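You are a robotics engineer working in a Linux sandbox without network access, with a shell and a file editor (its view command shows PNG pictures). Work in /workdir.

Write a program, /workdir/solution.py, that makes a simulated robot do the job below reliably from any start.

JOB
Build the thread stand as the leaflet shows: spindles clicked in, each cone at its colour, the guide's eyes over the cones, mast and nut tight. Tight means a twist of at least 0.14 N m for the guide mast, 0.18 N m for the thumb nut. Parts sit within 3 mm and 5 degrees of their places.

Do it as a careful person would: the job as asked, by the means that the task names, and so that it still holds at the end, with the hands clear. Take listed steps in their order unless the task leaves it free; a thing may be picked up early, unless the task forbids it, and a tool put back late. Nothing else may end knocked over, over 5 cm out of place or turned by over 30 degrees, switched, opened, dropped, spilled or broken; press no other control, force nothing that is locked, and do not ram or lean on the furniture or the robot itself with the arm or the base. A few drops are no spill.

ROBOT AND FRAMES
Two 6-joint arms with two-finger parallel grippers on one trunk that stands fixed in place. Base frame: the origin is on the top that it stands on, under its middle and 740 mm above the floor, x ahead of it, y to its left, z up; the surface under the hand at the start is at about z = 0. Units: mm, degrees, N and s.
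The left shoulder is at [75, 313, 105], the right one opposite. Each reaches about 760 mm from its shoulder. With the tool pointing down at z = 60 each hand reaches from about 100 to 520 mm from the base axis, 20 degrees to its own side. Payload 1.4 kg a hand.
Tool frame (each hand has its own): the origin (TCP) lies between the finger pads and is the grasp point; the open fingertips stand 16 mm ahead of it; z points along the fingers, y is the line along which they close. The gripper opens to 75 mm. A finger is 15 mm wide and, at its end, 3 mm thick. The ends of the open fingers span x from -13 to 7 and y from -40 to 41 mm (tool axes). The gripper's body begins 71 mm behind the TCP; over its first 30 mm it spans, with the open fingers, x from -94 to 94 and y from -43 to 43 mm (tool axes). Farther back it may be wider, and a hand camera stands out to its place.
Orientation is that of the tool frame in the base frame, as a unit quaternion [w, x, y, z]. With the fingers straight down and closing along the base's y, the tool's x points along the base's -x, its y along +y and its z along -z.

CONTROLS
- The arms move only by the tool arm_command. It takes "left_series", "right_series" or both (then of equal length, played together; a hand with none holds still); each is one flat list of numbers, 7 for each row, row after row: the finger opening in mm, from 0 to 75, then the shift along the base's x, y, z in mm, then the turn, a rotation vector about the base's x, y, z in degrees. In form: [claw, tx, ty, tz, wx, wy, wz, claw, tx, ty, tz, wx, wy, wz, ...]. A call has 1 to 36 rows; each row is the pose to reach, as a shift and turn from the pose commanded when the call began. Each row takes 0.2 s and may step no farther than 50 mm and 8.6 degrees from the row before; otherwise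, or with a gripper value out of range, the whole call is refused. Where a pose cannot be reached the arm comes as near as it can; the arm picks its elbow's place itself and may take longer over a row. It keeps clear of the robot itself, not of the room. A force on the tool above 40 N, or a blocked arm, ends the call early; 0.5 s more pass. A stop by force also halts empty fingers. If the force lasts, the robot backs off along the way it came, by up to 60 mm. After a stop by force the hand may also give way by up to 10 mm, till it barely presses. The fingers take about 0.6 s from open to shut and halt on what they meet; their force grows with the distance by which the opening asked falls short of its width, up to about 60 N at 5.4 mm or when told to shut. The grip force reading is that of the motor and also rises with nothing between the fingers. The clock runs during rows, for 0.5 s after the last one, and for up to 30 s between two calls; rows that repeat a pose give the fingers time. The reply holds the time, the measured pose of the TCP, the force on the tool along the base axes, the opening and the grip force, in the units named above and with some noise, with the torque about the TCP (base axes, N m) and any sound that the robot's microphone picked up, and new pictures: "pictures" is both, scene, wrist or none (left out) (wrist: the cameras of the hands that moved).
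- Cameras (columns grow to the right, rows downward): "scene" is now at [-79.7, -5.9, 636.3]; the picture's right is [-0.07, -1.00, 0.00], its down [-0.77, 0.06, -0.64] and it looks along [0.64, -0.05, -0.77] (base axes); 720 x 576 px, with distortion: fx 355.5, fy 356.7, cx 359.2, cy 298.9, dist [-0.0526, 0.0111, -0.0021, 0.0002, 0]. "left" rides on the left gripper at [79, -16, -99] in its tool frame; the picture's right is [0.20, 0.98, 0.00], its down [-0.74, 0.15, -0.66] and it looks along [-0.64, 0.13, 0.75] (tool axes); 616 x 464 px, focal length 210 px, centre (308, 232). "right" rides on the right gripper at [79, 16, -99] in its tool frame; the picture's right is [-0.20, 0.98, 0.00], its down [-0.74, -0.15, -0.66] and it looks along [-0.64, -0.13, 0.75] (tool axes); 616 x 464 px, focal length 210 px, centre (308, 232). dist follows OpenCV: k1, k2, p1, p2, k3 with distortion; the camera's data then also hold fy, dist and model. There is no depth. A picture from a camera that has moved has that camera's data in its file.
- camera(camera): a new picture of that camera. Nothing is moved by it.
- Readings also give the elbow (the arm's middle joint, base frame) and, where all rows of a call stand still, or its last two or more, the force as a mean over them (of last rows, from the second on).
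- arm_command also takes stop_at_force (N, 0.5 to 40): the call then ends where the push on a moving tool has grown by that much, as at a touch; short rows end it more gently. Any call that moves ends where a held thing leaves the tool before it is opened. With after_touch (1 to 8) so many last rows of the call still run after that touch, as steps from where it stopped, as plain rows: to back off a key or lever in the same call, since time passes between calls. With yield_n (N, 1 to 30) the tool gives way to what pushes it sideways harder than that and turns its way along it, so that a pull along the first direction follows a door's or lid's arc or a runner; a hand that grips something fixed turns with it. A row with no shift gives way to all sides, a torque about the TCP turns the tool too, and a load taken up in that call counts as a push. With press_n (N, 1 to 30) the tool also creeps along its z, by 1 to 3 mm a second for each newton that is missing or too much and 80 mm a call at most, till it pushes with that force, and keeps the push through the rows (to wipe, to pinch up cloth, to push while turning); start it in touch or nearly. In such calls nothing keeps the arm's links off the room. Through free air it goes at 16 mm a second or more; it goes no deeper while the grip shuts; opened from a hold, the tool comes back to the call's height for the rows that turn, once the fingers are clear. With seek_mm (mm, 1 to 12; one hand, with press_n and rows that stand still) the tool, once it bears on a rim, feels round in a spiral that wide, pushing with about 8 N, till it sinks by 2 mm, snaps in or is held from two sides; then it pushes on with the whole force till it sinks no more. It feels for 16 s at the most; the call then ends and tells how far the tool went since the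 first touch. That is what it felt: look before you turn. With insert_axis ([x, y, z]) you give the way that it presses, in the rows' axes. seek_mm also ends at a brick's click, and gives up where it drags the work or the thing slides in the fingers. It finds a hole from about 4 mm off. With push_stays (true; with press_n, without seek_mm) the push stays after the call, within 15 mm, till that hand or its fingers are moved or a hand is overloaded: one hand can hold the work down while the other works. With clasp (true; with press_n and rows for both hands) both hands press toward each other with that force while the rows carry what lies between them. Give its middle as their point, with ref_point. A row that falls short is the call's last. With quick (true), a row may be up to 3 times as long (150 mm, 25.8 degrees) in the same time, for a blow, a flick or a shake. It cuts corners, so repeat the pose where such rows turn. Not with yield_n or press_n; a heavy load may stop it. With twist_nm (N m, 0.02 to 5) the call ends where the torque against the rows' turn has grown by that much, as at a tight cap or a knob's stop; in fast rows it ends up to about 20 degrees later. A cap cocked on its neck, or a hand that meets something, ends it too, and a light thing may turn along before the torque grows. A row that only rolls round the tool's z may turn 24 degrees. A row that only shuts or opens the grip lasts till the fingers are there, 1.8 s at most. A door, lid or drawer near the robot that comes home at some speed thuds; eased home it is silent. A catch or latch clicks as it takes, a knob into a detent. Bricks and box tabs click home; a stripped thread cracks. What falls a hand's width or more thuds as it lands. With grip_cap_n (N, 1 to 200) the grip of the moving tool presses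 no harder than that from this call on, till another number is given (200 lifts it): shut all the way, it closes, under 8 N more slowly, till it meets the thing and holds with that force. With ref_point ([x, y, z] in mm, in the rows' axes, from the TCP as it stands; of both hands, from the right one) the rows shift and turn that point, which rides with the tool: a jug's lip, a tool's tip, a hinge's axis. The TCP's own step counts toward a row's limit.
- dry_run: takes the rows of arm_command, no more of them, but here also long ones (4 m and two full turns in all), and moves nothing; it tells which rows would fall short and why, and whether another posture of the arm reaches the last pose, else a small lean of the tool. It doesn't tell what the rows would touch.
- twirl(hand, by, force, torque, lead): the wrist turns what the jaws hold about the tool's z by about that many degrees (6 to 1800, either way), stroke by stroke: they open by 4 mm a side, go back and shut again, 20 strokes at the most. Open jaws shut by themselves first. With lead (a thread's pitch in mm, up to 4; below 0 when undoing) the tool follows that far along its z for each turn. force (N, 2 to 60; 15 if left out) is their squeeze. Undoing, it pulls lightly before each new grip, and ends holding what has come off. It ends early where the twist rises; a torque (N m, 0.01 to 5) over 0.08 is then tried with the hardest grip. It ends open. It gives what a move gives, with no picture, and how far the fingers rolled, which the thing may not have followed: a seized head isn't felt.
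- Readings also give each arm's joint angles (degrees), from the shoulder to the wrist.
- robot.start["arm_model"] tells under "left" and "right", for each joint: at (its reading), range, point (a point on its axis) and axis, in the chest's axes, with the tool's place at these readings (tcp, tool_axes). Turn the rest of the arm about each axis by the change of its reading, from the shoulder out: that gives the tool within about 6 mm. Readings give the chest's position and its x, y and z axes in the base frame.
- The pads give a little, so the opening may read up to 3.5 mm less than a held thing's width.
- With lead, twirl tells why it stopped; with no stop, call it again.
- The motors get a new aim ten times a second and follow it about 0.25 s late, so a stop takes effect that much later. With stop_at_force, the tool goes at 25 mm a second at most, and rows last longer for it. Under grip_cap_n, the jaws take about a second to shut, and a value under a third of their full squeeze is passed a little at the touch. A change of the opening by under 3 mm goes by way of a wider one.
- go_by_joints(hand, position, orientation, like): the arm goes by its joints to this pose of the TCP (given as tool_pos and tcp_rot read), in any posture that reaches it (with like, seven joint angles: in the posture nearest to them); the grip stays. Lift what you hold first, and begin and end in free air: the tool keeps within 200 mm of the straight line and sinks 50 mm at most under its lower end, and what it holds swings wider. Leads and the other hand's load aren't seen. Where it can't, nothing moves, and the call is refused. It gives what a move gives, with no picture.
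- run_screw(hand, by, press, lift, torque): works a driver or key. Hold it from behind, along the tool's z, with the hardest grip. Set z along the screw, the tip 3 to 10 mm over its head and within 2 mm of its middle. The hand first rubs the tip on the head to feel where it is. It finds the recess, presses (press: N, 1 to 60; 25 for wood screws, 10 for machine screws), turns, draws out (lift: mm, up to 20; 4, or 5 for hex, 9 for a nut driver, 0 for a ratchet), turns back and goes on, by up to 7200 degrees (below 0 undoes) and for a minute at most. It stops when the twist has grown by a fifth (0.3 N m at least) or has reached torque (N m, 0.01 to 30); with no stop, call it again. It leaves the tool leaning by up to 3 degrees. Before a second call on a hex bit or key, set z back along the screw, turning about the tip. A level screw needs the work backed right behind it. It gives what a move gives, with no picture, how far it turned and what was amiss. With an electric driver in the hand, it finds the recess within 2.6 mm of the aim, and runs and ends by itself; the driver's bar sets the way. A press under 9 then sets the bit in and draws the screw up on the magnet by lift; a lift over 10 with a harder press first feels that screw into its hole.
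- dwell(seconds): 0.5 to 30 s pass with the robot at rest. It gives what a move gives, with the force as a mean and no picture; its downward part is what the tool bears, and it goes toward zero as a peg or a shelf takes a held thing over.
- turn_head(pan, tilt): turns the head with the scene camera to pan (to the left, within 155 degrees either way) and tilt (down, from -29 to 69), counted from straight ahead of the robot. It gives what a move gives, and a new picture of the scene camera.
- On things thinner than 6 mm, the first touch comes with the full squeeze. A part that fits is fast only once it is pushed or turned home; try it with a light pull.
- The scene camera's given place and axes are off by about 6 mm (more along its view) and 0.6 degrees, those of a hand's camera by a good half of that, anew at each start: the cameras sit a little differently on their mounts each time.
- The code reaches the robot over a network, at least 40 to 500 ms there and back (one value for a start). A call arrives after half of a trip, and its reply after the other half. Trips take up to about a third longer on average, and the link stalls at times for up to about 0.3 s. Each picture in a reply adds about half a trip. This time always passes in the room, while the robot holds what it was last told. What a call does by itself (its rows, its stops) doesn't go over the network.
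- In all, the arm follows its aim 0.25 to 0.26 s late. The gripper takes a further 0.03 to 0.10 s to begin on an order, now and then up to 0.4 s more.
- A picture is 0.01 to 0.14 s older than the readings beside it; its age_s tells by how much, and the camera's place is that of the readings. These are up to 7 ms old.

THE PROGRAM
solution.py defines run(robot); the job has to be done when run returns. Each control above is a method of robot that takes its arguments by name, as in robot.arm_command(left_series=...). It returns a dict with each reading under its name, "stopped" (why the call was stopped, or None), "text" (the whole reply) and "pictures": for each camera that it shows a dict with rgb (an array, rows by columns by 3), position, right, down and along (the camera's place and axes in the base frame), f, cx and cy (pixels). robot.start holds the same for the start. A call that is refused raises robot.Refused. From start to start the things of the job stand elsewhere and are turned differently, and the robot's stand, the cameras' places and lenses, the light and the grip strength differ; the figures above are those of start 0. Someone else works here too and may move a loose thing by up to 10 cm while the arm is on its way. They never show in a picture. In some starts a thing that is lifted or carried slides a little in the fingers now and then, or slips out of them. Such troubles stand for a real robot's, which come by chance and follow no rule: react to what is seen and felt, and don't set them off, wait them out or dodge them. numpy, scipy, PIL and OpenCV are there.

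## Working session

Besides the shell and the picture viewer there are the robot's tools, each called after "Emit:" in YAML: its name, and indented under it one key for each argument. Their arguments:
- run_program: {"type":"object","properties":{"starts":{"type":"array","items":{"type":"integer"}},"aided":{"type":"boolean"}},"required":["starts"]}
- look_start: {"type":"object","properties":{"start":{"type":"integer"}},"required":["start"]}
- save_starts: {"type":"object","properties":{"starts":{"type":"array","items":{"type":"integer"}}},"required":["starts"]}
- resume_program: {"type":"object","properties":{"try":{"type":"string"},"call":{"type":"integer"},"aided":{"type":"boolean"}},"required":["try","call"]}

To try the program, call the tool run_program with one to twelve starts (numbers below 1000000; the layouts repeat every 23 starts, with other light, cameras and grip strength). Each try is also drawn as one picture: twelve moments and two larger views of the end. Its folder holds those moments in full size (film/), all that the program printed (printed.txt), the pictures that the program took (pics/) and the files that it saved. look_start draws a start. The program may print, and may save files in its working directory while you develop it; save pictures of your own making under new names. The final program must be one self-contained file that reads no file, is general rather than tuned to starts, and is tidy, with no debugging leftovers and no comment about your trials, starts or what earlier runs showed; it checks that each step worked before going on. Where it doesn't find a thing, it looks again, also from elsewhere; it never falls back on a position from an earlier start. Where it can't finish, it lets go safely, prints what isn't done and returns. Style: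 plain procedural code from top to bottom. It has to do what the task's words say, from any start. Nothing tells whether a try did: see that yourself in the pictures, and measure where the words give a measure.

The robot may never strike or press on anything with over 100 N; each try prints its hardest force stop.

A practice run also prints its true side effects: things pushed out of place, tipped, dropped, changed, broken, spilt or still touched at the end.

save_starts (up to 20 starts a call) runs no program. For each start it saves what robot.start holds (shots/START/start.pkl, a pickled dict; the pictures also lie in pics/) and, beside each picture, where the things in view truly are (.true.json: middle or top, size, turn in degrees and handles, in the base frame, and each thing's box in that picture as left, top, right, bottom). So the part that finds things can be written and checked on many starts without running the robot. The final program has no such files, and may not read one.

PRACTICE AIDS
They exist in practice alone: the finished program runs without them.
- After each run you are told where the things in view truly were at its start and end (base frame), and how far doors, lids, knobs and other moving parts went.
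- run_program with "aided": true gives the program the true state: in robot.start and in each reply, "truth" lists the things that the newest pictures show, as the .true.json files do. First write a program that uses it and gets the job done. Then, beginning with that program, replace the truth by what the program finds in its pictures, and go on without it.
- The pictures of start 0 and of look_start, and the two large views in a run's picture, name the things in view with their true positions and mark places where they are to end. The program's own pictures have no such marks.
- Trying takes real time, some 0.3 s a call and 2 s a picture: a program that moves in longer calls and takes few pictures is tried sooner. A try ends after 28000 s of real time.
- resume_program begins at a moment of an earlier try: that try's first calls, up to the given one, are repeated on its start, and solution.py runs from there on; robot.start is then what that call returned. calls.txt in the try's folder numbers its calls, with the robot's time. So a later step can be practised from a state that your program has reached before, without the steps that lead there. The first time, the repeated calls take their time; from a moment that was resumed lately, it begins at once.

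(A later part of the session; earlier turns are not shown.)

```bash
cd /workdir; cat src/p5*.py src/p6*.py
```

```text
# ------------------------------------------------------------------ room to move

WALL = (np.array([850.0, 0, 400]), np.eye(3)), np.array([100.0, 1500, 500])
KEEP_OFF = np.c_[POSTS[:, :6], [(85, 65, 35), (300, 24, 24)] + [(108, 58, 58)] * 2 + [(58, 38, 36)] * 4]


def skin_of(kind):
    """Points on a part's surface, as balls without size."""
    points = []
    for row in FRUSTA[kind]:
        across = np.linalg.svd(row[None, 3:6])[2][1:]
        for share in np.linspace(0, 1, int(row[6] / 30) + 2):
            radius = row[7] + share * (row[8] - row[7])
            points.append(row[:3] + share * row[6] * row[3:6] + radius * ring(radius, 14)[::1 + 2 * (radius < 9), :2] @ across)
    return np.pad(np.vstack(points), ((0, 0), (0, 1)))


SKIN = {kind: skin_of(kind) for kind in SHAPES}


def held_by(hand):
    return next((name for name, part in PARTS.items() if part["holder"] == hand), None)


def surroundings(*without):
    """What an arm has to keep clear of: frusta and boxes."""
    boxes = [WALL, *BOXES.values()]
    if "plate" in PARTS:
        boxes.append((raised(part_pose("plate"), -PLATE_TOP / 2), np.array([PLATE_HALF, PLATE_HALF, PLATE_TOP / 2])))
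    if "rack" in PARTS:
        boxes.append((raised(part_pose("rack"), -RACK_TOP / 2), RACK_HALF))
    return standing_frusta("rack", *without), boxes


def gaps_to(balls, world):
    """The least gap between the balls and each frustum, each box and, last, the table."""
    (frusta, boxes), centres = world, balls[:, :3]
    feet, axis, length = frusta[:, :3], frusta[:, 3:6], frusta[:, 6]
    level = centres @ axis.T - (feet * axis).sum(1)
    radial = np.sqrt(abs((centres ** 2).sum(1)[:, None] - 2 * centres @ feet.T + (feet ** 2).sum(1) - level ** 2))
    out = radial - frusta[:, 7] - (frusta[:, 8] - frusta[:, 7]) * np.clip(level / length, 0, 1)
    over = np.maximum(-level, level - length)
    gaps = [np.where((out > 0) & (over > 0), np.sqrt(out ** 2 + over ** 2), np.maximum(out, over))]
    for (middle, axes), half in boxes:
        beyond = abs((centres - middle) @ axes) - half
        gaps.append(norm(np.maximum(beyond, 0), axis=1) + np.minimum(beyond.max(1), 0))
    return (np.column_stack(gaps + [centres[:, 2]]) - balls[:, 3:]).min(0)


def self_room(hand, joints, gap):
    """A measure like a gap that falls to zero where the robot would no longer let the arm come nearer to its body."""
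    (upper, fore, wrist, tool), (body, fingers) = links(hand, joints), hand_balls(hand, gap)
    body[body[:, 0] < 0, 3] += 10
    outer = np.vstack([placed(wrist, LINK_BALLS[2]), placed(tool, np.vstack([body, fingers]))])
    every = np.vstack([outer, placed(fore, LINK_BALLS[1]), placed(upper, LINK_BALLS[0][-2:])])
    own = np.array([[*upper[0], *upper[1][:, 2], UPPER_ARM[2], 36, 16]])
    return 3 * (min(gaps_to(every, (KEEP_OFF, []))[:-1].min(), gaps_to(outer, (own, []))[0]) - 11)


def upper_arm_room(balls, world):
    return gaps_to(balls, (world[0][:-len(POSTS)], world[1])).min() - 8


def room_for(hand):
    """A function that tells the least gap around this arm and its load, for any joint angles."""
    held, other, gap = held_by(hand), ARMS[OTHER[hand]], max(ARMS[hand]["gap"], ARMS[hand]["grip"])
    frusta, boxes = surroundings(held)
    balls = np.vstack(arm_balls(OTHER[hand], other["joints"], other["gap"]))
    balls = np.vstack([balls[balls[:, 3] > 15], balls[balls[:, 3] <= 15][::8] + [0, 0, 0, 14]])
    drums = np.c_[balls[:, :3] - balls[:, 3:] * UP, np.tile(UP, (len(balls), 1)), balls[:, 3:] * [2, 1, 1]]
    world = np.vstack([drums, frusta]), boxes
    load = placed(own_pose(held), SKIN[PARTS[held]["kind"]]) if held else np.zeros((0, 4))

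    def room(joints):
        upper, *rest = arm_balls(hand, joints, gap)
        return min(gaps_to(np.vstack(rest + [placed(pose_at(hand, joints), load)]), world).min(),
                   upper_arm_room(upper, world), self_room(hand, joints, gap))
    return room


# ------------------------------------------------------------------ moving the arms

ROBOT = {}
STIFFNESS = np.array([80.0, 80, 80, 40, 10, 10])
FRICTION = np.array([0.4, 0.5, 0.45, 0.5, 0.75, 0.7]) * DEG
LOAD_FRICTION = np.array([0, 0.07, 0.07, 0.35, 0.3, 0]) * DEG
PARKED = {hand: np.array([135 * side, 30, 45, 80, 0, 0]) * DEG for hand, side in SIDE.items()}
FOLDED = np.array([-12, 78, 72, 0, 0]) * DEG
JOINT_SETS = np.array(list(np.ndindex(*[2] * 6))[1:], bool)


class Trouble(Exception):
    """A step did not go as it should."""


def act(control, **arguments):
    try:
        reply = getattr(ROBOT["robot"], control)(**arguments)
    except ROBOT["robot"].Refused as refusal:
        raise Trouble(f"the robot refused a call: {refusal}")
    note_reply(reply)
    ROBOT["heard"] += "".join(line for line in reply["text"].splitlines() if line.startswith("heard"))
    return reply


def start_arms(robot):
    ROBOT.update(robot=robot, heard="", pan=None)
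    note_reply(robot.start)
    for arm in ARMS.values():
        arm.update(command=arm["joints"], grip=75.0, width=0.0, ease=np.zeros(6), friction=np.ones(6), failed=[])


def stride(hand, first, second):
    """The step between two sets of joint angles, in full rows."""
    (a, a_axes), (b, b_axes) = forward(hand, first), forward(hand, second)
    angle = np.arccos(min((np.sum(a_axes * b_axes) - 1) / 2, 1))
    return max(norm(b - a) / 48, angle / (8.3 * DEG), abs(second - first).max() / (12 * DEG))


def play(hand, commands, **options):
    """Sends joint commands as rows of tool poses."""
    arm = ARMS[hand]
    rows = [arm["command"]]
    for command in commands:
        length = stride(hand, rows[-1], command)
        rows += list(np.linspace(rows[-1], command, 2 if length < 1 else int(1.5 * length) + 2)[1:])
    for first in range(1, len(rows), 36):
        start, series = forward(hand, rows[first - 1]), []
        for command in rows[first:first + 36]:
            place, axes = forward(hand, command)
            series += [arm["grip"], *(place - start[0]), *(turn_vector(axes @ start[1].T) / DEG)]
        reply = act("arm_command", **{hand + "_series": [float(number) for number in series]}, **options)
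        arm["command"] = command
        if reply["stopped"]:
            take_stand(hand, arm["joints"])
            if "twist_nm" in options and "torque" in reply["stopped"]:
                break
            raise Trouble(f"the {hand} arm was stopped: {reply['stopped']}")
        if "out of reach" in reply["text"]:
            take_stand(hand, arm["joints"])
            if stride(hand, command, arm["joints"]) > 1:
                raise Trouble(f"the {hand} arm can't get there")
            return play(hand, rows[first + 36:], **options) if rows[first + 36:] else reply
    return reply


def take_stand(hand, joints):
    """Sets the commanded pose outright, as rows only ever add to it."""
    ARMS[hand]["command"] = joints
    place, axes = forward(hand, joints)
    try:
        act("go_by_joints", hand=hand, position=place.tolist(),
            orientation=np.roll(Rotation.from_matrix(axes).as_quat(), 1).tolist())
    except Trouble:
        pass


def set_grip(hand, opening, force=200):
    ARMS[hand]["grip"] = opening
    play(hand, [ARMS[hand]["command"]], grip_cap_n=force)


def leads(hand, joints, changes):
    """How far the commands must run ahead of joints that move by these changes, to overcome their friction."""
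    arm = ARMS[hand]
    friction = arm["friction"] * (FRICTION + LOAD_FRICTION * abs(weight_torques(joints)))
    return arm["ease"] + friction * np.clip(changes / (0.003 * DEG), -1, 1)


def led(hand, path):
    """The commands that take the joints along a path."""
    changes = np.diff([ARMS[hand]["joints"], *path], axis=0)
    return [joints + leads(hand, joints, change) for joints, change in zip(path, changes)]


def follow(hand, path, learn=True):
    """Leads the joints along a path, a point a row, and leaves them at ease. In free air it learns their friction."""
    arm, commands = ARMS[hand], led(hand, path)
    rest = path[-1] + arm["ease"]
    play(hand, commands + [commands[-1]] * 2 + [rest])
    if learn:
        way = np.sign(commands[-1] - rest) * (abs(commands[-1] - rest) > 0.2 * DEG)
        short = np.clip(path[-1] - arm["joints"], -DEG, DEG) * abs(way)
        arm["ease"] = np.clip(arm["ease"] + 0.45 * short, -2 * DEG, 2 * DEG)
        arm["friction"] = np.clip(arm["friction"] + 0.12 * way * short / DEG, 0.5, 2)


def paced(hand, points, speed):
    """Points along a path, one for each row, at a share of the full speed and with gentle ends."""
    along = np.cumsum([0] + [stride(hand, a, b) + 1e-6 for a, b in zip(points, points[1:])])
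    count, steps = 0, np.zeros(1)
    while steps.sum() < along[-1]:
        count += 1
        steps = np.minimum(np.minimum(0.3 * np.arange(1, count + 1), 0.07 * np.arange(count, 0, -1) ** 1.7), 0.93 * speed)
    stops = np.cumsum(steps) / steps.sum() * along[-1]
    return np.transpose([np.interp(stops, along, column) for column in np.transpose(points)])


def straight(hand, goal, speed=0.5):
    """The path that takes the tool straight to a pose."""
    place, axes = tool_pose(hand)
    shift, spin = goal[0] - place, turn_vector(goal[1] @ axes.T)
    points = [joints_for(hand, (place + share * shift, turn(share * spin) @ axes)) for share in np.linspace(0, 1, 9)]
    return paced(hand, np.clip(points, JOINT_LOW, JOINT_HIGH), speed)


def lifted(hand, joints, height):
    """The arm raised by a height, with the tool swung outward as far as the wrist needs for that."""
    place, axes = raised(forward(hand, joints), height)
    for swing in np.arange(0, 90, 2) * DEG:
        found = inverse(hand, (place, turn(-swing * rot_z(joints[0])[:, 1]) @ axes))
        if found[3] <= max(JOINT_HIGH[3] - 2 * DEG, joints[3] + 1e-6) and found[2] >= min(32 * DEG, joints[2] - 1e-6):
            break
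    return np.clip(found, JOINT_LOW, JOINT_HIGH)


def joined(hand, corners):
    """Closely spaced joint angles along the straight lines between some."""
    return [joints for a, b in zip(corners, corners[1:]) for joints in np.linspace(a, b, int(2 * stride(hand, a, b)) + 3)]


def travel(hand, goal):
    """Goes up, across and down to these joint angles, no higher than the things on the way ask for, or a tall one that is missing.

    To and from its parking place the arm swings round folded, since what stands beside the table is not known.
    """
    room, ends, best = room_for(hand), (ARMS[hand]["joints"], goal), (-np.inf, None)
    least = [min(room(end), 14) - 4 for end in ends]
    via = [np.r_[85 * DEG * SIDE[hand], FOLDED]] if max(end[0] * SIDE[hand] for end in ends) > 120 * DEG else []
    for level in range(240 if set(missing()) & {"mast", "rack", *COLOURS} else 0, 481, 40):
        rises = [max(level - forward(hand, end)[0][2], 0) for end in ends]
        legs = [[lifted(hand, end, height) for height in np.linspace(0, rise, int(rise / 25) + 2)]
                for end, rise in zip(ends, rises)]
        across = joined(hand, [legs[0][-1], *via, legs[1][-1]])
        spare = min([min(map(room, across)) - 28] + [2 * (min(map(room, leg)) - low) for leg, low in zip(legs, least)])
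        if spare > best[0] + 1:
            best = spare, legs[0] + across + legs[1][::-1]
        if spare > 0:
            break
    dbg("  travel", hand, level, best[0])
    if best[0] < -22:
        raise Trouble(f"there is no clear way for the {hand} arm")
    ARMS[hand]["ease"] *= 0.5
    follow(hand, paced(hand, best[1], 1.0), learn=False)
    take_stand(hand, ARMS[hand]["command"])


def parked(hand):
    return abs(ARMS[hand]["joints"] - PARKED[hand]).max() < 5 * DEG


def park(hand):
    if not parked(hand):
        travel(hand, PARKED[hand])


def park_high(hand):
    """Parks an arm by a way that passes over anything that may stand on the table."""
    joints = ARMS[hand]["joints"]
    corners = [lifted(hand, joints, height) for height in range(0, 181, 30)]
    corners += [np.r_[joints[0], FOLDED], np.r_[0.8 * PARKED[hand][0], FOLDED], PARKED[hand]]
    follow(hand, paced(hand, joined(hand, corners), 1.0), learn=False)
    take_stand(hand, ARMS[hand]["command"])


def jacobian(hand, joints, point):
    """How a point that rides with the tool shifts, and how the tool turns, with each joint."""
    back = invert(pose_at(hand, joints))
    moves = [chain(pose_at(hand, joints + 1e-5 * unit), back) for unit in np.eye(6)]
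    return np.transpose([np.r_[place + axes @ point - point, axes[2, 1], axes[0, 2], axes[1, 0]]
                         for place, axes in moves]) / 1e-5


def nudge(hand, point, miss, allowed):
    """Takes out a small miss (shift, turn) at a point with as few joints as will do, since each one that moves adds scatter."""
    rates, miss = allowed @ jacobian(hand, ARMS[hand]["joints"], point), allowed @ miss
    options = []
    for chosen in JOINT_SETS:
        change = np.zeros(6)
        change[chosen] = np.linalg.solve(rates[:, chosen].T @ rates[:, chosen] + np.eye(chosen.sum()) / (3 * DEG) ** 2,
                                         rates[:, chosen].T @ miss)
        options.append((norm(miss - rates @ change) ** 2 + norm(0.08 * DEG * rates[:, chosen]) ** 2, change))
    change = min(options, key=lambda option: option[0])[1]
    slack = np.clip(ARMS[hand]["slack"] + change / (0.1 * DEG), -1, 1) - ARMS[hand]["slack"]
    follow(hand, (ARMS[hand]["joints"] + change - 0.7 * value(hand)[12:18] * slack)[None])


def pushing(hand, joints, point, force, torque=(0, 0, 0)):
    """What to add to the joint commands so that the tool exerts a force (N) and a torque (N m) at a point."""
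    return jacobian(hand, joints, point).T @ np.r_[np.divide(force, 1000), torque] / STIFFNESS


def relax(hand):
    play(hand, [ARMS[hand]["joints"] + ARMS[hand]["ease"]])


# ------------------------------------------------------------------ looking

def snap(camera):
    return make_view(camera, act("camera", camera=camera)["pictures"][camera])


def looseness(name):
    """The modes in which a part may have slid or been nudged since the last look."""
    kind, holder, (place, axes) = PARTS[name]["kind"], PARTS[name]["holder"], own_pose(name)
    if holder in SIDE:
        swing, roll = 0.5 if kind == "spindle" and name not in LOST else 5, 4 if kind == "guide" else 0.5
        return np.c_[about(8 * UP - place, np.r_[0.7, 0.2, 0.7, np.array([roll, swing, roll]) * DEG]),
                     np.r_[4 * UP @ tool_pose(holder)[1], 0, 0, 0]]
    if holder:
        return about(PIN * UP, pose_spread(0, 0, 3 * (holder == "rack"), 4 * (kind == "guide")))
    return about(axes @ MIDDLE[kind], pose_spread(5, 0, 0, 4))


def note_slide(view, name):
    """A held part may have slid far down in the fingers while its flanks look the same, so each height is tried."""
    part, pose, others, drops = PARTS[name], part_pose(name), standing_frusta(name), np.arange(-10, 40, 2.5)
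    root = about(tool_pose(part["holder"])[0] - pose[0], pose_spread(0.7, 1, 1, 1))
    fits = [fine_fit(view, part["kind"], raised(pose, -drop), others, root, np.zeros(6)) for drop in drops]
    merits = np.array([fit["snug"] + fit["score"] - 0.008 * norm(fit["guess"]) ** 2 if fit and fit["share"] > 0.25 else 0
                       for fit in fits])
    if merits.max() > max(merits[abs(drops) < 3].max() + 0.13, 0.9):
        dbg("  SLIDE", name, drops[merits.argmax()], merits.max(), merits[abs(drops) < 3].max())
        down = -UP @ tool_pose(part["holder"])[1]
        part["pose"] = part["pose"][0] + drops[merits.argmax()] * down, part["pose"][1]
        doubt(name, np.r_[2 * down, 0, 0, 0][:, None])


def look(camera, *first, reach=np.inf):
    """Takes a picture and fits the named parts, then the others within reach. Returns the view with what it showed."""
    view = snap(camera)
    eye = camera_pose(view)[0]
    others = sorted((name for name in PARTS if name not in racked()), key=lambda name: (
        name != "plate", PARTS[name]["kind"] in ("spindle", "mast", "rack"), norm(part_pose(name)[0] - eye)))
    view["seen"] = {}
    if held_by(camera) in first:
        note_slide(view, held_by(camera))
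    for name in [*first, *others]:
        if name not in view["seen"] and (name in first or norm(part_pose(name)[0] - eye) < reach):
            view["seen"][name] = measure(view, name, loose=looseness(name) * (name in first))
    dbg("  look", camera, " ".join(f"{n}:{'?YN'[[None, True, False].index(s)]}" + ("(" + view.get("fits", {}).get(n, "") + ")") * (n in first or s is False) for n, s in view["seen"].items() if s is not None or n in first))
    return view


def bearing(hand, place):
    return np.arctan2(place[1] - SHOULDER[hand][1], place[0] - SHOULDER[hand][0])


def tool_axes(yaw, tilt):
    """The tool pointing down, tilted toward the yaw's direction, with its fingers closing level."""
    return rot_z(yaw) @ rot_y(np.pi - tilt)


def viewpoint(hand, spot, aside, tilt, nearest, margin=35):
    """Joint angles from which the hand's camera sees a spot, from as near as there is room; None if there are none."""
    room, axes = room_for(hand), tool_axes(bearing(hand, spot) + aside, tilt)
    for distance in range(nearest, 480, 25):
        joints = joints_for(hand, (spot - axes @ [55 - 0.26 * distance, 0, distance], axes))
        joints = np.clip(joints, JOINT_LOW + 4 * DEG, JOINT_HIGH - 4 * DEG)
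        palm = forward(hand, joints)[0] - forward(hand, joints)[1] @ TOOL - SHOULDER[hand]
        if room(joints) > margin and abs(joints[0]) < 100 * DEG and palm @ rot_z(joints[0])[:, 0] > 70:
            return joints
    return None


def survey():
    """Parks the arms and looks over the table until the plate and all parts are found."""
    for hand in SIDE:
        park(hand)
    for pan in (5, 30, -20, 5):
        if pan != ROBOT["pan"]:
            act("turn_head", pan=pan, tilt=55)
            ROBOT["pan"] = pan
        view = look("scene")
        if view["seen"].get("plate") or find_plate(view):
            if "leaflet" not in BOXES:
                find_leaflet(view)
            find_missing(view, missing())
            if not missing() and pan == 5:
                return
    if "plate" not in PARTS:
        raise Trouble("the base plate is not in sight")


def glance():
    """Sees whether the loose parts are still where they were."""
    view = snap("scene")
    gone = [name for name, part in PARTS.items() if not part["holder"] and measure(view, name, 0.35, learn=False) is False]
    dbg("  glance", gone)
    find_missing(view, gone)


def look_at(spot, aside, nearest, *first):
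    """Looks at a spot with the nearer hand's camera, or else with the other's. Returns the view, or None."""
    for hand in sorted(SIDE, key=lambda hand: abs(norm(spot - SHOULDER[hand]) - 330)):
        park(OTHER[hand])
        ARMS[hand]["grip"] = 75.0
        for tilt in (15, 35):
            joints = viewpoint(hand, spot, aside * DEG, tilt * DEG, nearest, 20 + nearest / 10)
            if joints is not None:
                travel(hand, joints)
                return look(hand, *first, reach=2 * nearest + 150)
    return None


def examine(name):
    """Looks from several sides at a part that has turned up again, to tell for sure how it lies."""
    spot = middle_of(PARTS[name]["kind"], part_pose(name))
    views = list(filter(None, (look_at(spot, aside, 50) for aside in (-50, 50, 0))))
    forget(name)
    if views:
        locate(name, views, 70)
    if name in PARTS:
        PARTS[name]["unsure"] = False
    else:
        EMPTY_SPOTS.append(spot)


def seek(names):
    """Looks with the hands' cameras till these parts are found: where they were last known, and then all over the table."""
    spots = [part_pose(name)[0] if name in PARTS else LOST[name] for name in names if name in PARTS or name in LOST]
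    spots += [np.array([x, y, 0.0]) for x, y in ((210, 300), (130, 490), (130, 110), (520, 330), (130, -110), (210, -300),
                                                 (130, -490), (520, 50), (330, 580), (520, -250), (330, -520))]
    for spot in spots:
        view = look_at(spot, 0, 130) if set(names) & set(missing()) else None
        if view:
            find_missing(view, missing())


def calibrate(hand):
    """Looks at the known parts from several postures, which tells the arm's and the camera's errors."""
    places = np.array([part_pose(name)[0] for name in PARTS])
    own = places[np.argsort(norm(places - SHOULDER[hand] - [300, 0, 0], axis=1))[:6]].mean(0)
    plate = part_pose("plate")[0]
    park(OTHER[hand])
    for spot, aside, tilt, nearest in ((plate, 0, 40, 330), (plate, 50, 35, 260), (own, 55, 30, 220),
                                       (own, -55, 30, 170), (own, 0, 15, 120), (plate, -55, 25, 120), (plate, 10, 10, 90)):
        joints = viewpoint(hand, spot, aside * SIDE[hand] * DEG, tilt * DEG, nearest, 30 + nearest / 8)
        if joints is not None:
            travel(hand, joints)
            view = look(hand, "plate", reach=600)
            if any(view["seen"].values()):
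                find_missing(view, [name for name in missing() if name not in PARTS])
```

```bash
cd /workdir; cat src/p7*.py src/p9*.py
```

```text
# ------------------------------------------------------------------ choosing how to hold a part

# For each kind: the (height, width) at which the fingers can hold it, the usual one first; how deep they reach
# past its axis; how far they rise with it; and the tool's handiest tilt in degrees.
GRIPS = {
    "mast": dict(holds=[(155, 28), (110, 14), (60, 14)], depth=4, rise=60, tilt=45),
    "spindle": dict(holds=[(84, 12), (55, 12), (26, 12)], depth=6, rise=50, tilt=25),
    "pad": dict(holds=[(8, 56)], depth=0, rise=35, tilt=30),
    "adapter": dict(holds=[(9, 35), (25, 30)], depth=0, rise=50, tilt=30),
    "guide": dict(holds=[(10, 31.5)], depth=1, rise=35, tilt=35),
    "nut": dict(holds=[(18, 30)], depth=2, rise=40, tilt=45),
    **{colour: dict(holds=[(80, 44), (45, 49)], depth=4, rise=55, tilt=35) for colour in COLOURS},
}
RELEASE_LEANS_DEG = {"mast": [0, 91], "spindle": [90, 60], "pad": [0], "adapter": [0, 99, 120], "guide": [0, 55],
                     "nut": [0, 90, 102], **{colour: [0, 94.5] for colour in COLOURS}}
SPINS = np.arange(0, 360, 15) * DEG
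QUARTERS = np.arange(4) * np.pi / 2
NO_PLAN = dict(cost=np.inf)


def spun(pose, angle):
    return pose[0], pose[1] @ rot_z(angle)


def fallen(name):
    return lean(part_pose(name)) > 30 * DEG


def grips_for(kind, all_round=False):
    """Poses of the tool in the frame of a part that it grips, each with what speaks against it.

    For a part that has fallen over they go all round it, at all its holds, and there are shallower ones.
    """
    usual, found = GRIPS[kind], []
    for rank, (height, _) in enumerate(usual["holds"] if all_round else usual["holds"][:1]):
        for tilt in range(-180, 180, 10 if rank else 5) if all_round else range(-40, 81, 10):
            for depth in {usual["depth"], 0} if all_round and kind in ("spindle", "nut") else [usual["depth"]]:
                for spin in (-15, 0, 15) if kind == "guide" else [0]:
                    axes = tool_axes(spin * DEG, tilt * DEG)
                    grip = height * UP - axes @ [1.5 - 0.7 * depth, 0, 11.5 - depth], axes
                    against = min(((tilt - usual["tilt"]) / 30) ** 2, 5) + 0.3 * (usual["depth"] - depth) + 15 * rank
                    if gaps_to(placed(grip, BODY_BALLS), (FRUSTA[kind], []))[:-1].min() > 4:
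                        found.append((grip, against))
    return found


def hold_of(kind, grip):
    """The height and width of a part where a grip holds it."""
    height = (grip[0] + 9 * grip[1][:, 2])[2]
    return min(GRIPS[kind]["holds"], key=lambda hold: abs(hold[0] - height))


def opening_for(kind, grip, spare):
    return min(hold_of(kind, grip)[1] + spare, 75)


def stance_cost(hand, pose, opening, rise, world, leeway=0.0):
    """How awkward and tight a tool pose is, with the way straight up from it; infinite where it won't do even with some leeway.

    A pose at which a grip has failed before costs more.
    """
    palm = pose[0] - pose[1] @ TOOL - SHOULDER[hand]
    if norm(palm[:2]) < 60 or joint_margin(inverse(hand, pose)) < -8 * DEG:
        return np.inf
    stops = [joints_for(hand, raised(pose, height)) for height in (rise, 0)]
    margin = min(map(joint_margin, stops))
    if margin < (1.5 - 0.5 * leeway) * DEG or abs(stops[1][0]) > 115 * DEG:
        return np.inf
    balls = [arm_balls(hand, joints, opening) for joints in np.linspace(*stops, int(rise / 70) + 2)]
    body = gaps_to(np.vstack([group for groups in balls for group in groups[1:4]]), world)
    if body.min() < 4 - leeway:
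        return np.inf
    body = np.r_[body, upper_arm_room(balls[-1][0], world), min(self_room(hand, joints, opening) for joints in stops)]
    fingers = gaps_to(np.vstack([groups[4] for groups in balls]), world)
    if min(body.min() - 4, fingers.min() + 2, fingers[:len(world[0])].min() - 0.5) < -leeway:
        return np.inf
    failures = sum(norm(place - pose[0]) < 15 and norm(axes - pose[1]) < 0.5 for place, axes in ARMS[hand]["failed"])
    return (8 * np.exp(-body / 8).sum() + 4 * np.exp(-fingers[:len(world[0])] / 4).sum() + 3 * np.exp(-margin / (6 * DEG))
            + 0.4 * (stops[1][4] ** 2 + stops[1][5] ** 2) + 2 * np.exp((60 - norm(palm[:2])) / 15) + 2 * failures)


def best_spin(hand, pose, grip, spins, opening, rise, world, leeway=0.0, slant=0.15):
    """The cheapest stance at a part in this pose, of those spun round its axis in which the fingers close about level: cost and spin."""
    tools = [(chain(spun(pose, spin), grip), spin) for spin in spins]
    return min([(stance_cost(hand, tool, opening, rise, world, leeway) + 10 * abs(tool[1][2, 1]), spin) for tool, spin in tools
                if abs(tool[1][2, 1]) < slant and tool[1][2, 2] < 0.1], default=(np.inf, 0.0))


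def seat_on(base, place, entry=0.0, stop=0.0, axes=np.eye(3)):
    """A place on the plate or, with None, the table. A part meets its pin or hole at the height entry and is let go at stop."""
    return dict(base=base, pose=(np.array(place, float), axes), entry=entry, stop=stop, fast=False)


def seat_pose(seat, height=0.0, spin=0.0):
    return raised(spun(chain(frame_of(seat["base"]), seat["pose"]), spin), height)


def place_cost(hand, kind, grip, seat, world, leeway=0.0):
    """The cost of setting a part that is so gripped on a seat, and the spin that the part is to have there."""
    return best_spin(hand, seat_pose(seat, seat["stop"]), grip, QUARTERS if kind == "guide" and seat["base"] else SPINS,
                     opening_for(kind, grip, 14), max(seat["entry"] - seat["stop"] + 15, GRIPS[kind]["rise"] - 10), world, leeway)


def endings(kind, seat, grips, world):
    """For each hand and grip, the plan to set a part that is already so held on a seat."""
    return [dict(hand=hand, grip=grip, seat=seat,
                 cost=against * (1 if seat["base"] else 0.2) + place_cost(hand, kind, grip, seat, world)[0])
            for hand in SIDE for grip, against in grips]


def best_pick(name, pose, plans, world, best=NO_PLAN, cramped=False):
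    """The cheapest of these plans once the part's being picked up at a pose is counted in, if it beats the best so far.

    Where it may be cramped, the fingers may also open less and close aslant.
    """
    kind = PARTS[name]["kind"]
    for spare, against in ((22, 0), (10, 5))[:1 + cramped]:
        for plan in sorted(plans, key=lambda plan: plan["cost"]):
            if plan["cost"] + against < best["cost"]:
                opening = opening_for(kind, plan["grip"], spare)
                cost, spin = best_spin(plan["hand"], pose, plan["grip"], QUARTERS if kind == "guide" else SPINS,
                                       opening, GRIPS[kind]["rise"], world, slant=0.6 if cramped else 0.15)
                if plan["cost"] + cost + against < best["cost"]:
                    best = dict(plan, name=name, cost=plan["cost"] + cost + against, opening=opening,
                                grip=chain((np.zeros(3), rot_z(spin)), plan["grip"]))
    return best


def stopovers(name, leans_deg, *near):
    """Seats at some roomy spots on the table, well apart, the nearest to these points first."""
    kind, world = PARTS[name]["kind"], surroundings(name)
    size = max(norm(SKIN[kind][:, :2], axis=1).max(), MIDDLE[kind][2] * any(leans_deg))
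    grid, spots = np.mgrid[130:480:20, -440:560:20, 0:1].reshape(3, -1).T.astype(float), []
    room = np.array([gaps_to(np.r_[place + 5 * UP, size][None], world)[:-1].min() for place in grid])
    reach = np.min([norm((grid - SHOULDER[hand])[:, :2], axis=1) for hand in SIDE], 0)
    rank = sum(norm(grid - point, axis=1) for point in near) + 8 * np.maximum(70 - room, 0) + 3 * np.maximum(250 - reach, 0)
    for index in np.argsort(rank):
        if room[index] > 22 and all(norm(grid[index] - spot) > 100 for spot in spots):
            spots.append(grid[index])
    poses = [standing_on(kind, spot, rot_z(yaw * DEG) @ rot_y(lean_deg * DEG)) for lean_deg in leans_deg
             for spot in spots[:4 if lean_deg else 7] for yaw in range(0, 360, 60 if lean_deg else 360)]
    return [seat_on(None, place, axes=axes) for place, axes in poses]


def relay(name, seat, grips, world, best):
    """The first move of the cheapest way to a seat by up to three stopovers, if that beats the best plan so far."""
    kind, pose = PARTS[name]["kind"], part_pose(name)
    leans_deg = RELEASE_LEANS_DEG[kind][:None if fallen(name) or kind == "spindle" else 1]
    stops, onward = stopovers(name, leans_deg, pose[0], seat_pose(seat)[0]), endings(kind, seat, grips, world)
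    for count in range(3):
        if best["cost"] < 9 + 10 * count:
            break
        plans = onward
        for stop in stops:
            rest = resting(kind, stop["pose"])
            cost = best_pick(name, rest, plans, world, best)["cost"] + 4 + 10 * abs(lean(rest) - lean(stop["pose"]))
            if cost < best["cost"]:
                stop["endings"] = stop.get("endings") or endings(kind, stop, grips, world)
                onward = [dict(new, cost=new["cost"] + cost) if new["cost"] + cost < old["cost"] else old
                          for old, new in zip(onward, stop["endings"])]
        best = best_pick(name, pose, onward, world, best, name in LOST)
    return best


def next_move(names, seat, *ignored):
    """The plan for one of these like parts: straight to the seat, or first to a handier place or posture on the table."""
    kind, best = PARTS[names[0]]["kind"], NO_PLAN
    grips = grips_for(kind, any(map(fallen, names)))
    plans = endings(kind, seat, grips, surroundings(*names[:len(names) == 1], *ignored))
    for name in names:
        best = best_pick(name, part_pose(name), plans, surroundings(name, *ignored), best, name in LOST)
    for count, name in enumerate(names):
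        if best["cost"] > 9 + 6 * count:
            best = relay(name, seat, grips_for(kind, fallen(name) or kind == "spindle"), surroundings(name, *ignored), best)
    return best


def clearing_move(name, seat):
    """The plan to move aside a loose part that keeps the hands from this one."""
    loose = [other for other, part in PARTS.items() if part["kind"] in GRIPS and not part["holder"] and other != name]
    wish = next_move([name], seat, *loose)

    def hindrance(other, pose):
        return stance_cost(wish["hand"], chain(part_pose(name), wish["grip"]), wish["opening"], 50,
                           (np.vstack([frusta_at(PARTS[other]["kind"], pose), POSTS]), []))
    if loose and wish is not NO_PLAN:
        other = max(loose, key=lambda other: hindrance(other, part_pose(other)))
        for stop in sorted(stopovers(other, RESTING_LEANS_DEG[PARTS[other]["kind"]][:1], part_pose(other)[0]),
                           key=lambda stop: np.round(hindrance(other, stop["pose"]), 1)):
            plan = next_move([other], stop)
            if plan is not NO_PLAN:
                return plan
    return NO_PLAN


def hardest_first(seats):
    """Orders pairs of kind and seat so that the ones which their neighbours would hinder most come first."""
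    frusta, boxes = surroundings()

    def cost(kind, seat):
        world = np.vstack([frusta_at(other, seat_pose(place)) for other, place in seats if place is not seat] + [frusta]), boxes
        return min(plan["cost"] for plan in endings(kind, seat, grips_for(kind), world))
    return sorted(seats, key=lambda pair: -cost(*pair)) if len(seats) > 1 else seats


# ------------------------------------------------------------------ the job

STEPS = ("mast", "spindles", "felt pads", "adapters", "cones", "guide", "thumb nut")


def available(kind):
    """The parts of a kind that are at hand, after a search for any that are missing and a close look at any in doubt."""
    names = [name for name in PART_KINDS if PART_KINDS[name] == kind and PARTS.get(name, {}).get("holder") != "plate"]
    for _ in range(4):
        wanted = set(names + ["rack"] * (kind == "spindle")) & set(missing())
        if wanted or PARTS["plate"]["misses"]:
            survey()
            seek(sorted(wanted))
        unsure = [name for name, part in PARTS.items() if part["unsure"]]
        for name in unsure:
            examine(name)
        if all(name in PARTS for name in unsure):
            break
    return [name for name in names if name in PARTS and not {name, PARTS[name]["holder"]} & set(missing())]


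def fetch(kind, seat):
    """Gets a part of this kind into a hand so that it can be set on the seat, if need be by way of handier places."""
    glance()
    for _ in range(6):
        names, plan = available(kind), NO_PLAN
        strays = [name for name in names if name in LOST or fallen(name)]
        for choice in (strays, [name for name in names if name not in strays]):
            if choice and plan is NO_PLAN:
                plan = next_move(choice, seat)
        if names and plan is NO_PLAN:
            plan = clearing_move(names[0], seat)
        if plan is NO_PLAN:
            raise Trouble(f"there is no way to get hold of the {kind}" if names else f"no {kind} is to be found")
        dbg("PLAN", plan["name"], plan["hand"], plan["cost"], np.arctan2(-plan["grip"][1][2, 0], -plan["grip"][1][2, 2]) / DEG, part_pose(plan["name"])[0], plan["seat"]["pose"][0])
        pick(plan)
        if plan["seat"] is seat:
            return
        set_down(plan["hand"], plan["name"], plan["seat"])
    raise Trouble(f"the {kind} can't be brought to its place")


def regrasp(name, seat):
    """Takes hold again of a part that is on its seat's pin or in its hole."""
    kind, world = PARTS[name]["kind"], surroundings(name)
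    plan = best_pick(name, part_pose(name), endings(kind, dict(seat, entry=0), grips_for(kind), world), world)
    if plan is NO_PLAN:
        raise Trouble(f"there is no way to get hold of the {kind} again")
    dbg("REGRASP", name, plan["hand"], plan["cost"])
    grasp(plan)


def put_aside(hand, name):
    """Sets the held part down nearby, in the first posture that the grip on it allows."""
    kind, grip, world = PARTS[name]["kind"], invert(own_pose(name)), surroundings(name)
    for lean_deg in RELEASE_LEANS_DEG[kind] + [lean(part_pose(name)) / DEG]:
        for stop in stopovers(name, [lean_deg], part_pose(name)[0]):
            if place_cost(hand, kind, grip, stop, world)[0] < 20:
                return set_down(hand, name, stop)
    raise Trouble(f"there is no place to set the {kind} down")


def free_hands(kind, seat, keep=False):
    """Lets go of all after a step has gone wrong; only with keep, a part that is still well held stays in its hand."""
    for hand, arm in ARMS.items():
        name = held_by(hand)
        if name:
            set_grip(hand, 0)
        if name and name == occupant(kind, seat):
            hand_over(name, "plate")
        elif name and arm["gap"] < 4:
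            forget(name)
            snap(hand), snap("scene")  # dbg
        elif name and not keep:
            put_aside(hand, name)
        if not held_by(hand) and not parked(hand):
            let_go(hand, kind)


def recover(kind, seat, keep):
    """Frees the hands and looks where everything is. A part that was lost at its seat may have dropped into place."""
    free_hands(kind, seat, keep)
    if not any(map(held_by, SIDE)):
        glance()
        name = occupant(kind, seat) or next((name for name, spot in LOST.items() if name not in PARTS and PART_KINDS[name] == kind
                                             and norm((spot - seat_pose(seat)[0])[:2]) < 30), None)
        if name and not PARTS["plate"]["misses"]:
            inspect(name, seat)
        survey()


def install(kind, seat, fasten):
    """Puts a part of this kind in its place unless one sits well there, and tries again after anything that goes wrong."""
    troubles = []
    for attempt in range(12):
        keep_state(f"{kind} {seat['pose'][0]}")
        try:
            if attempt - 1 in troubles:
                recover(kind, seat, keep=len(troubles) % 2)
            name = occupant(kind, seat)
            if name and (seat["fast"] or fasten is slide_on) and sits_well(name, seat, min(2 + 0.15 * attempt, 3)):
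                return
            if name:
                regrasp(name, seat)
            elif not any(map(held_by, SIDE)):
                fetch(kind, seat)
                ROBOT["heard"] = ""
            hand = next(filter(held_by, SIDE))
            if not name:
                name = held_by(hand)
                insert(hand, name, seat)
            fasten(hand, name, seat)
            inspect(name, seat, hand)
        except Trouble as trouble:
            print(f"Trying again, as {trouble}.")
            dbg("TROUBLE", trouble)
            troubles.append(attempt)
    persist(free_hands, kind, seat)
    raise Trouble(f"the {kind} could not be put in its place")


def persist(action, *arguments):
    """Does something, and begins it anew a few times if it goes wrong."""
    for _ in range(3):
        try:
            return action(*arguments)
        except Trouble as trouble:
            print(f"Trying again, as {trouble}.")
            dbg("TROUBLE", trouble)
    return action(*arguments)


def leaflet():
    """For each of STEPS, the kinds of its parts with their seats, and the way to fasten them."""
    return [([("mast", seat_on("plate", 0 * UP, 13))], screw_on),
            ([("spindle", seat_on("plate", hole - PIN * UP, PIN)) for hole in HOLES], click_in),
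            ([("pad", seat_on("plate", hole, 95, 32)) for hole in HOLES], slide_on),
            ([("adapter", seat_on("plate", hole + 10 * UP, 85, 22)) for hole in HOLES], slide_on),
            ([(colour, seat_on("plate", hole + 10 * UP, 85)) for colour, hole in zip(PARTS["plate"]["colours"], HOLES)], slide_on),
            ([("guide", seat_on("plate", 165 * UP, 26))], slide_on),
            ([("nut", seat_on("plate", 181 * UP, 10))], screw_on)]


def run(robot):
    start_belief()
    start_arms(robot)
    undone = list(STEPS)
    try:
        for hand in SIDE:
            persist(park_high, hand)
        persist(survey)
        for hand in SIDE:
            persist(calibrate, hand)
        dbg("missing", missing())
        persist(seek, [name for name in missing() if name not in PARTS])
        for seats, fasten in leaflet():
            for kind, seat in hardest_first(seats) + seats:
                install(kind, seat, fasten)
            print(f"Done: {undone.pop(0)}.")
    except Trouble as trouble:
        print(f"Stopped, as {trouble}. Not done: {', '.join(undone)}.")
    try:
        for hand in SIDE:
            if not held_by(hand):
                persist(park, hand)
    except Trouble as trouble:
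        print(f"An arm is not parked, as {trouble}.")
    look("scene")  # dbg
```

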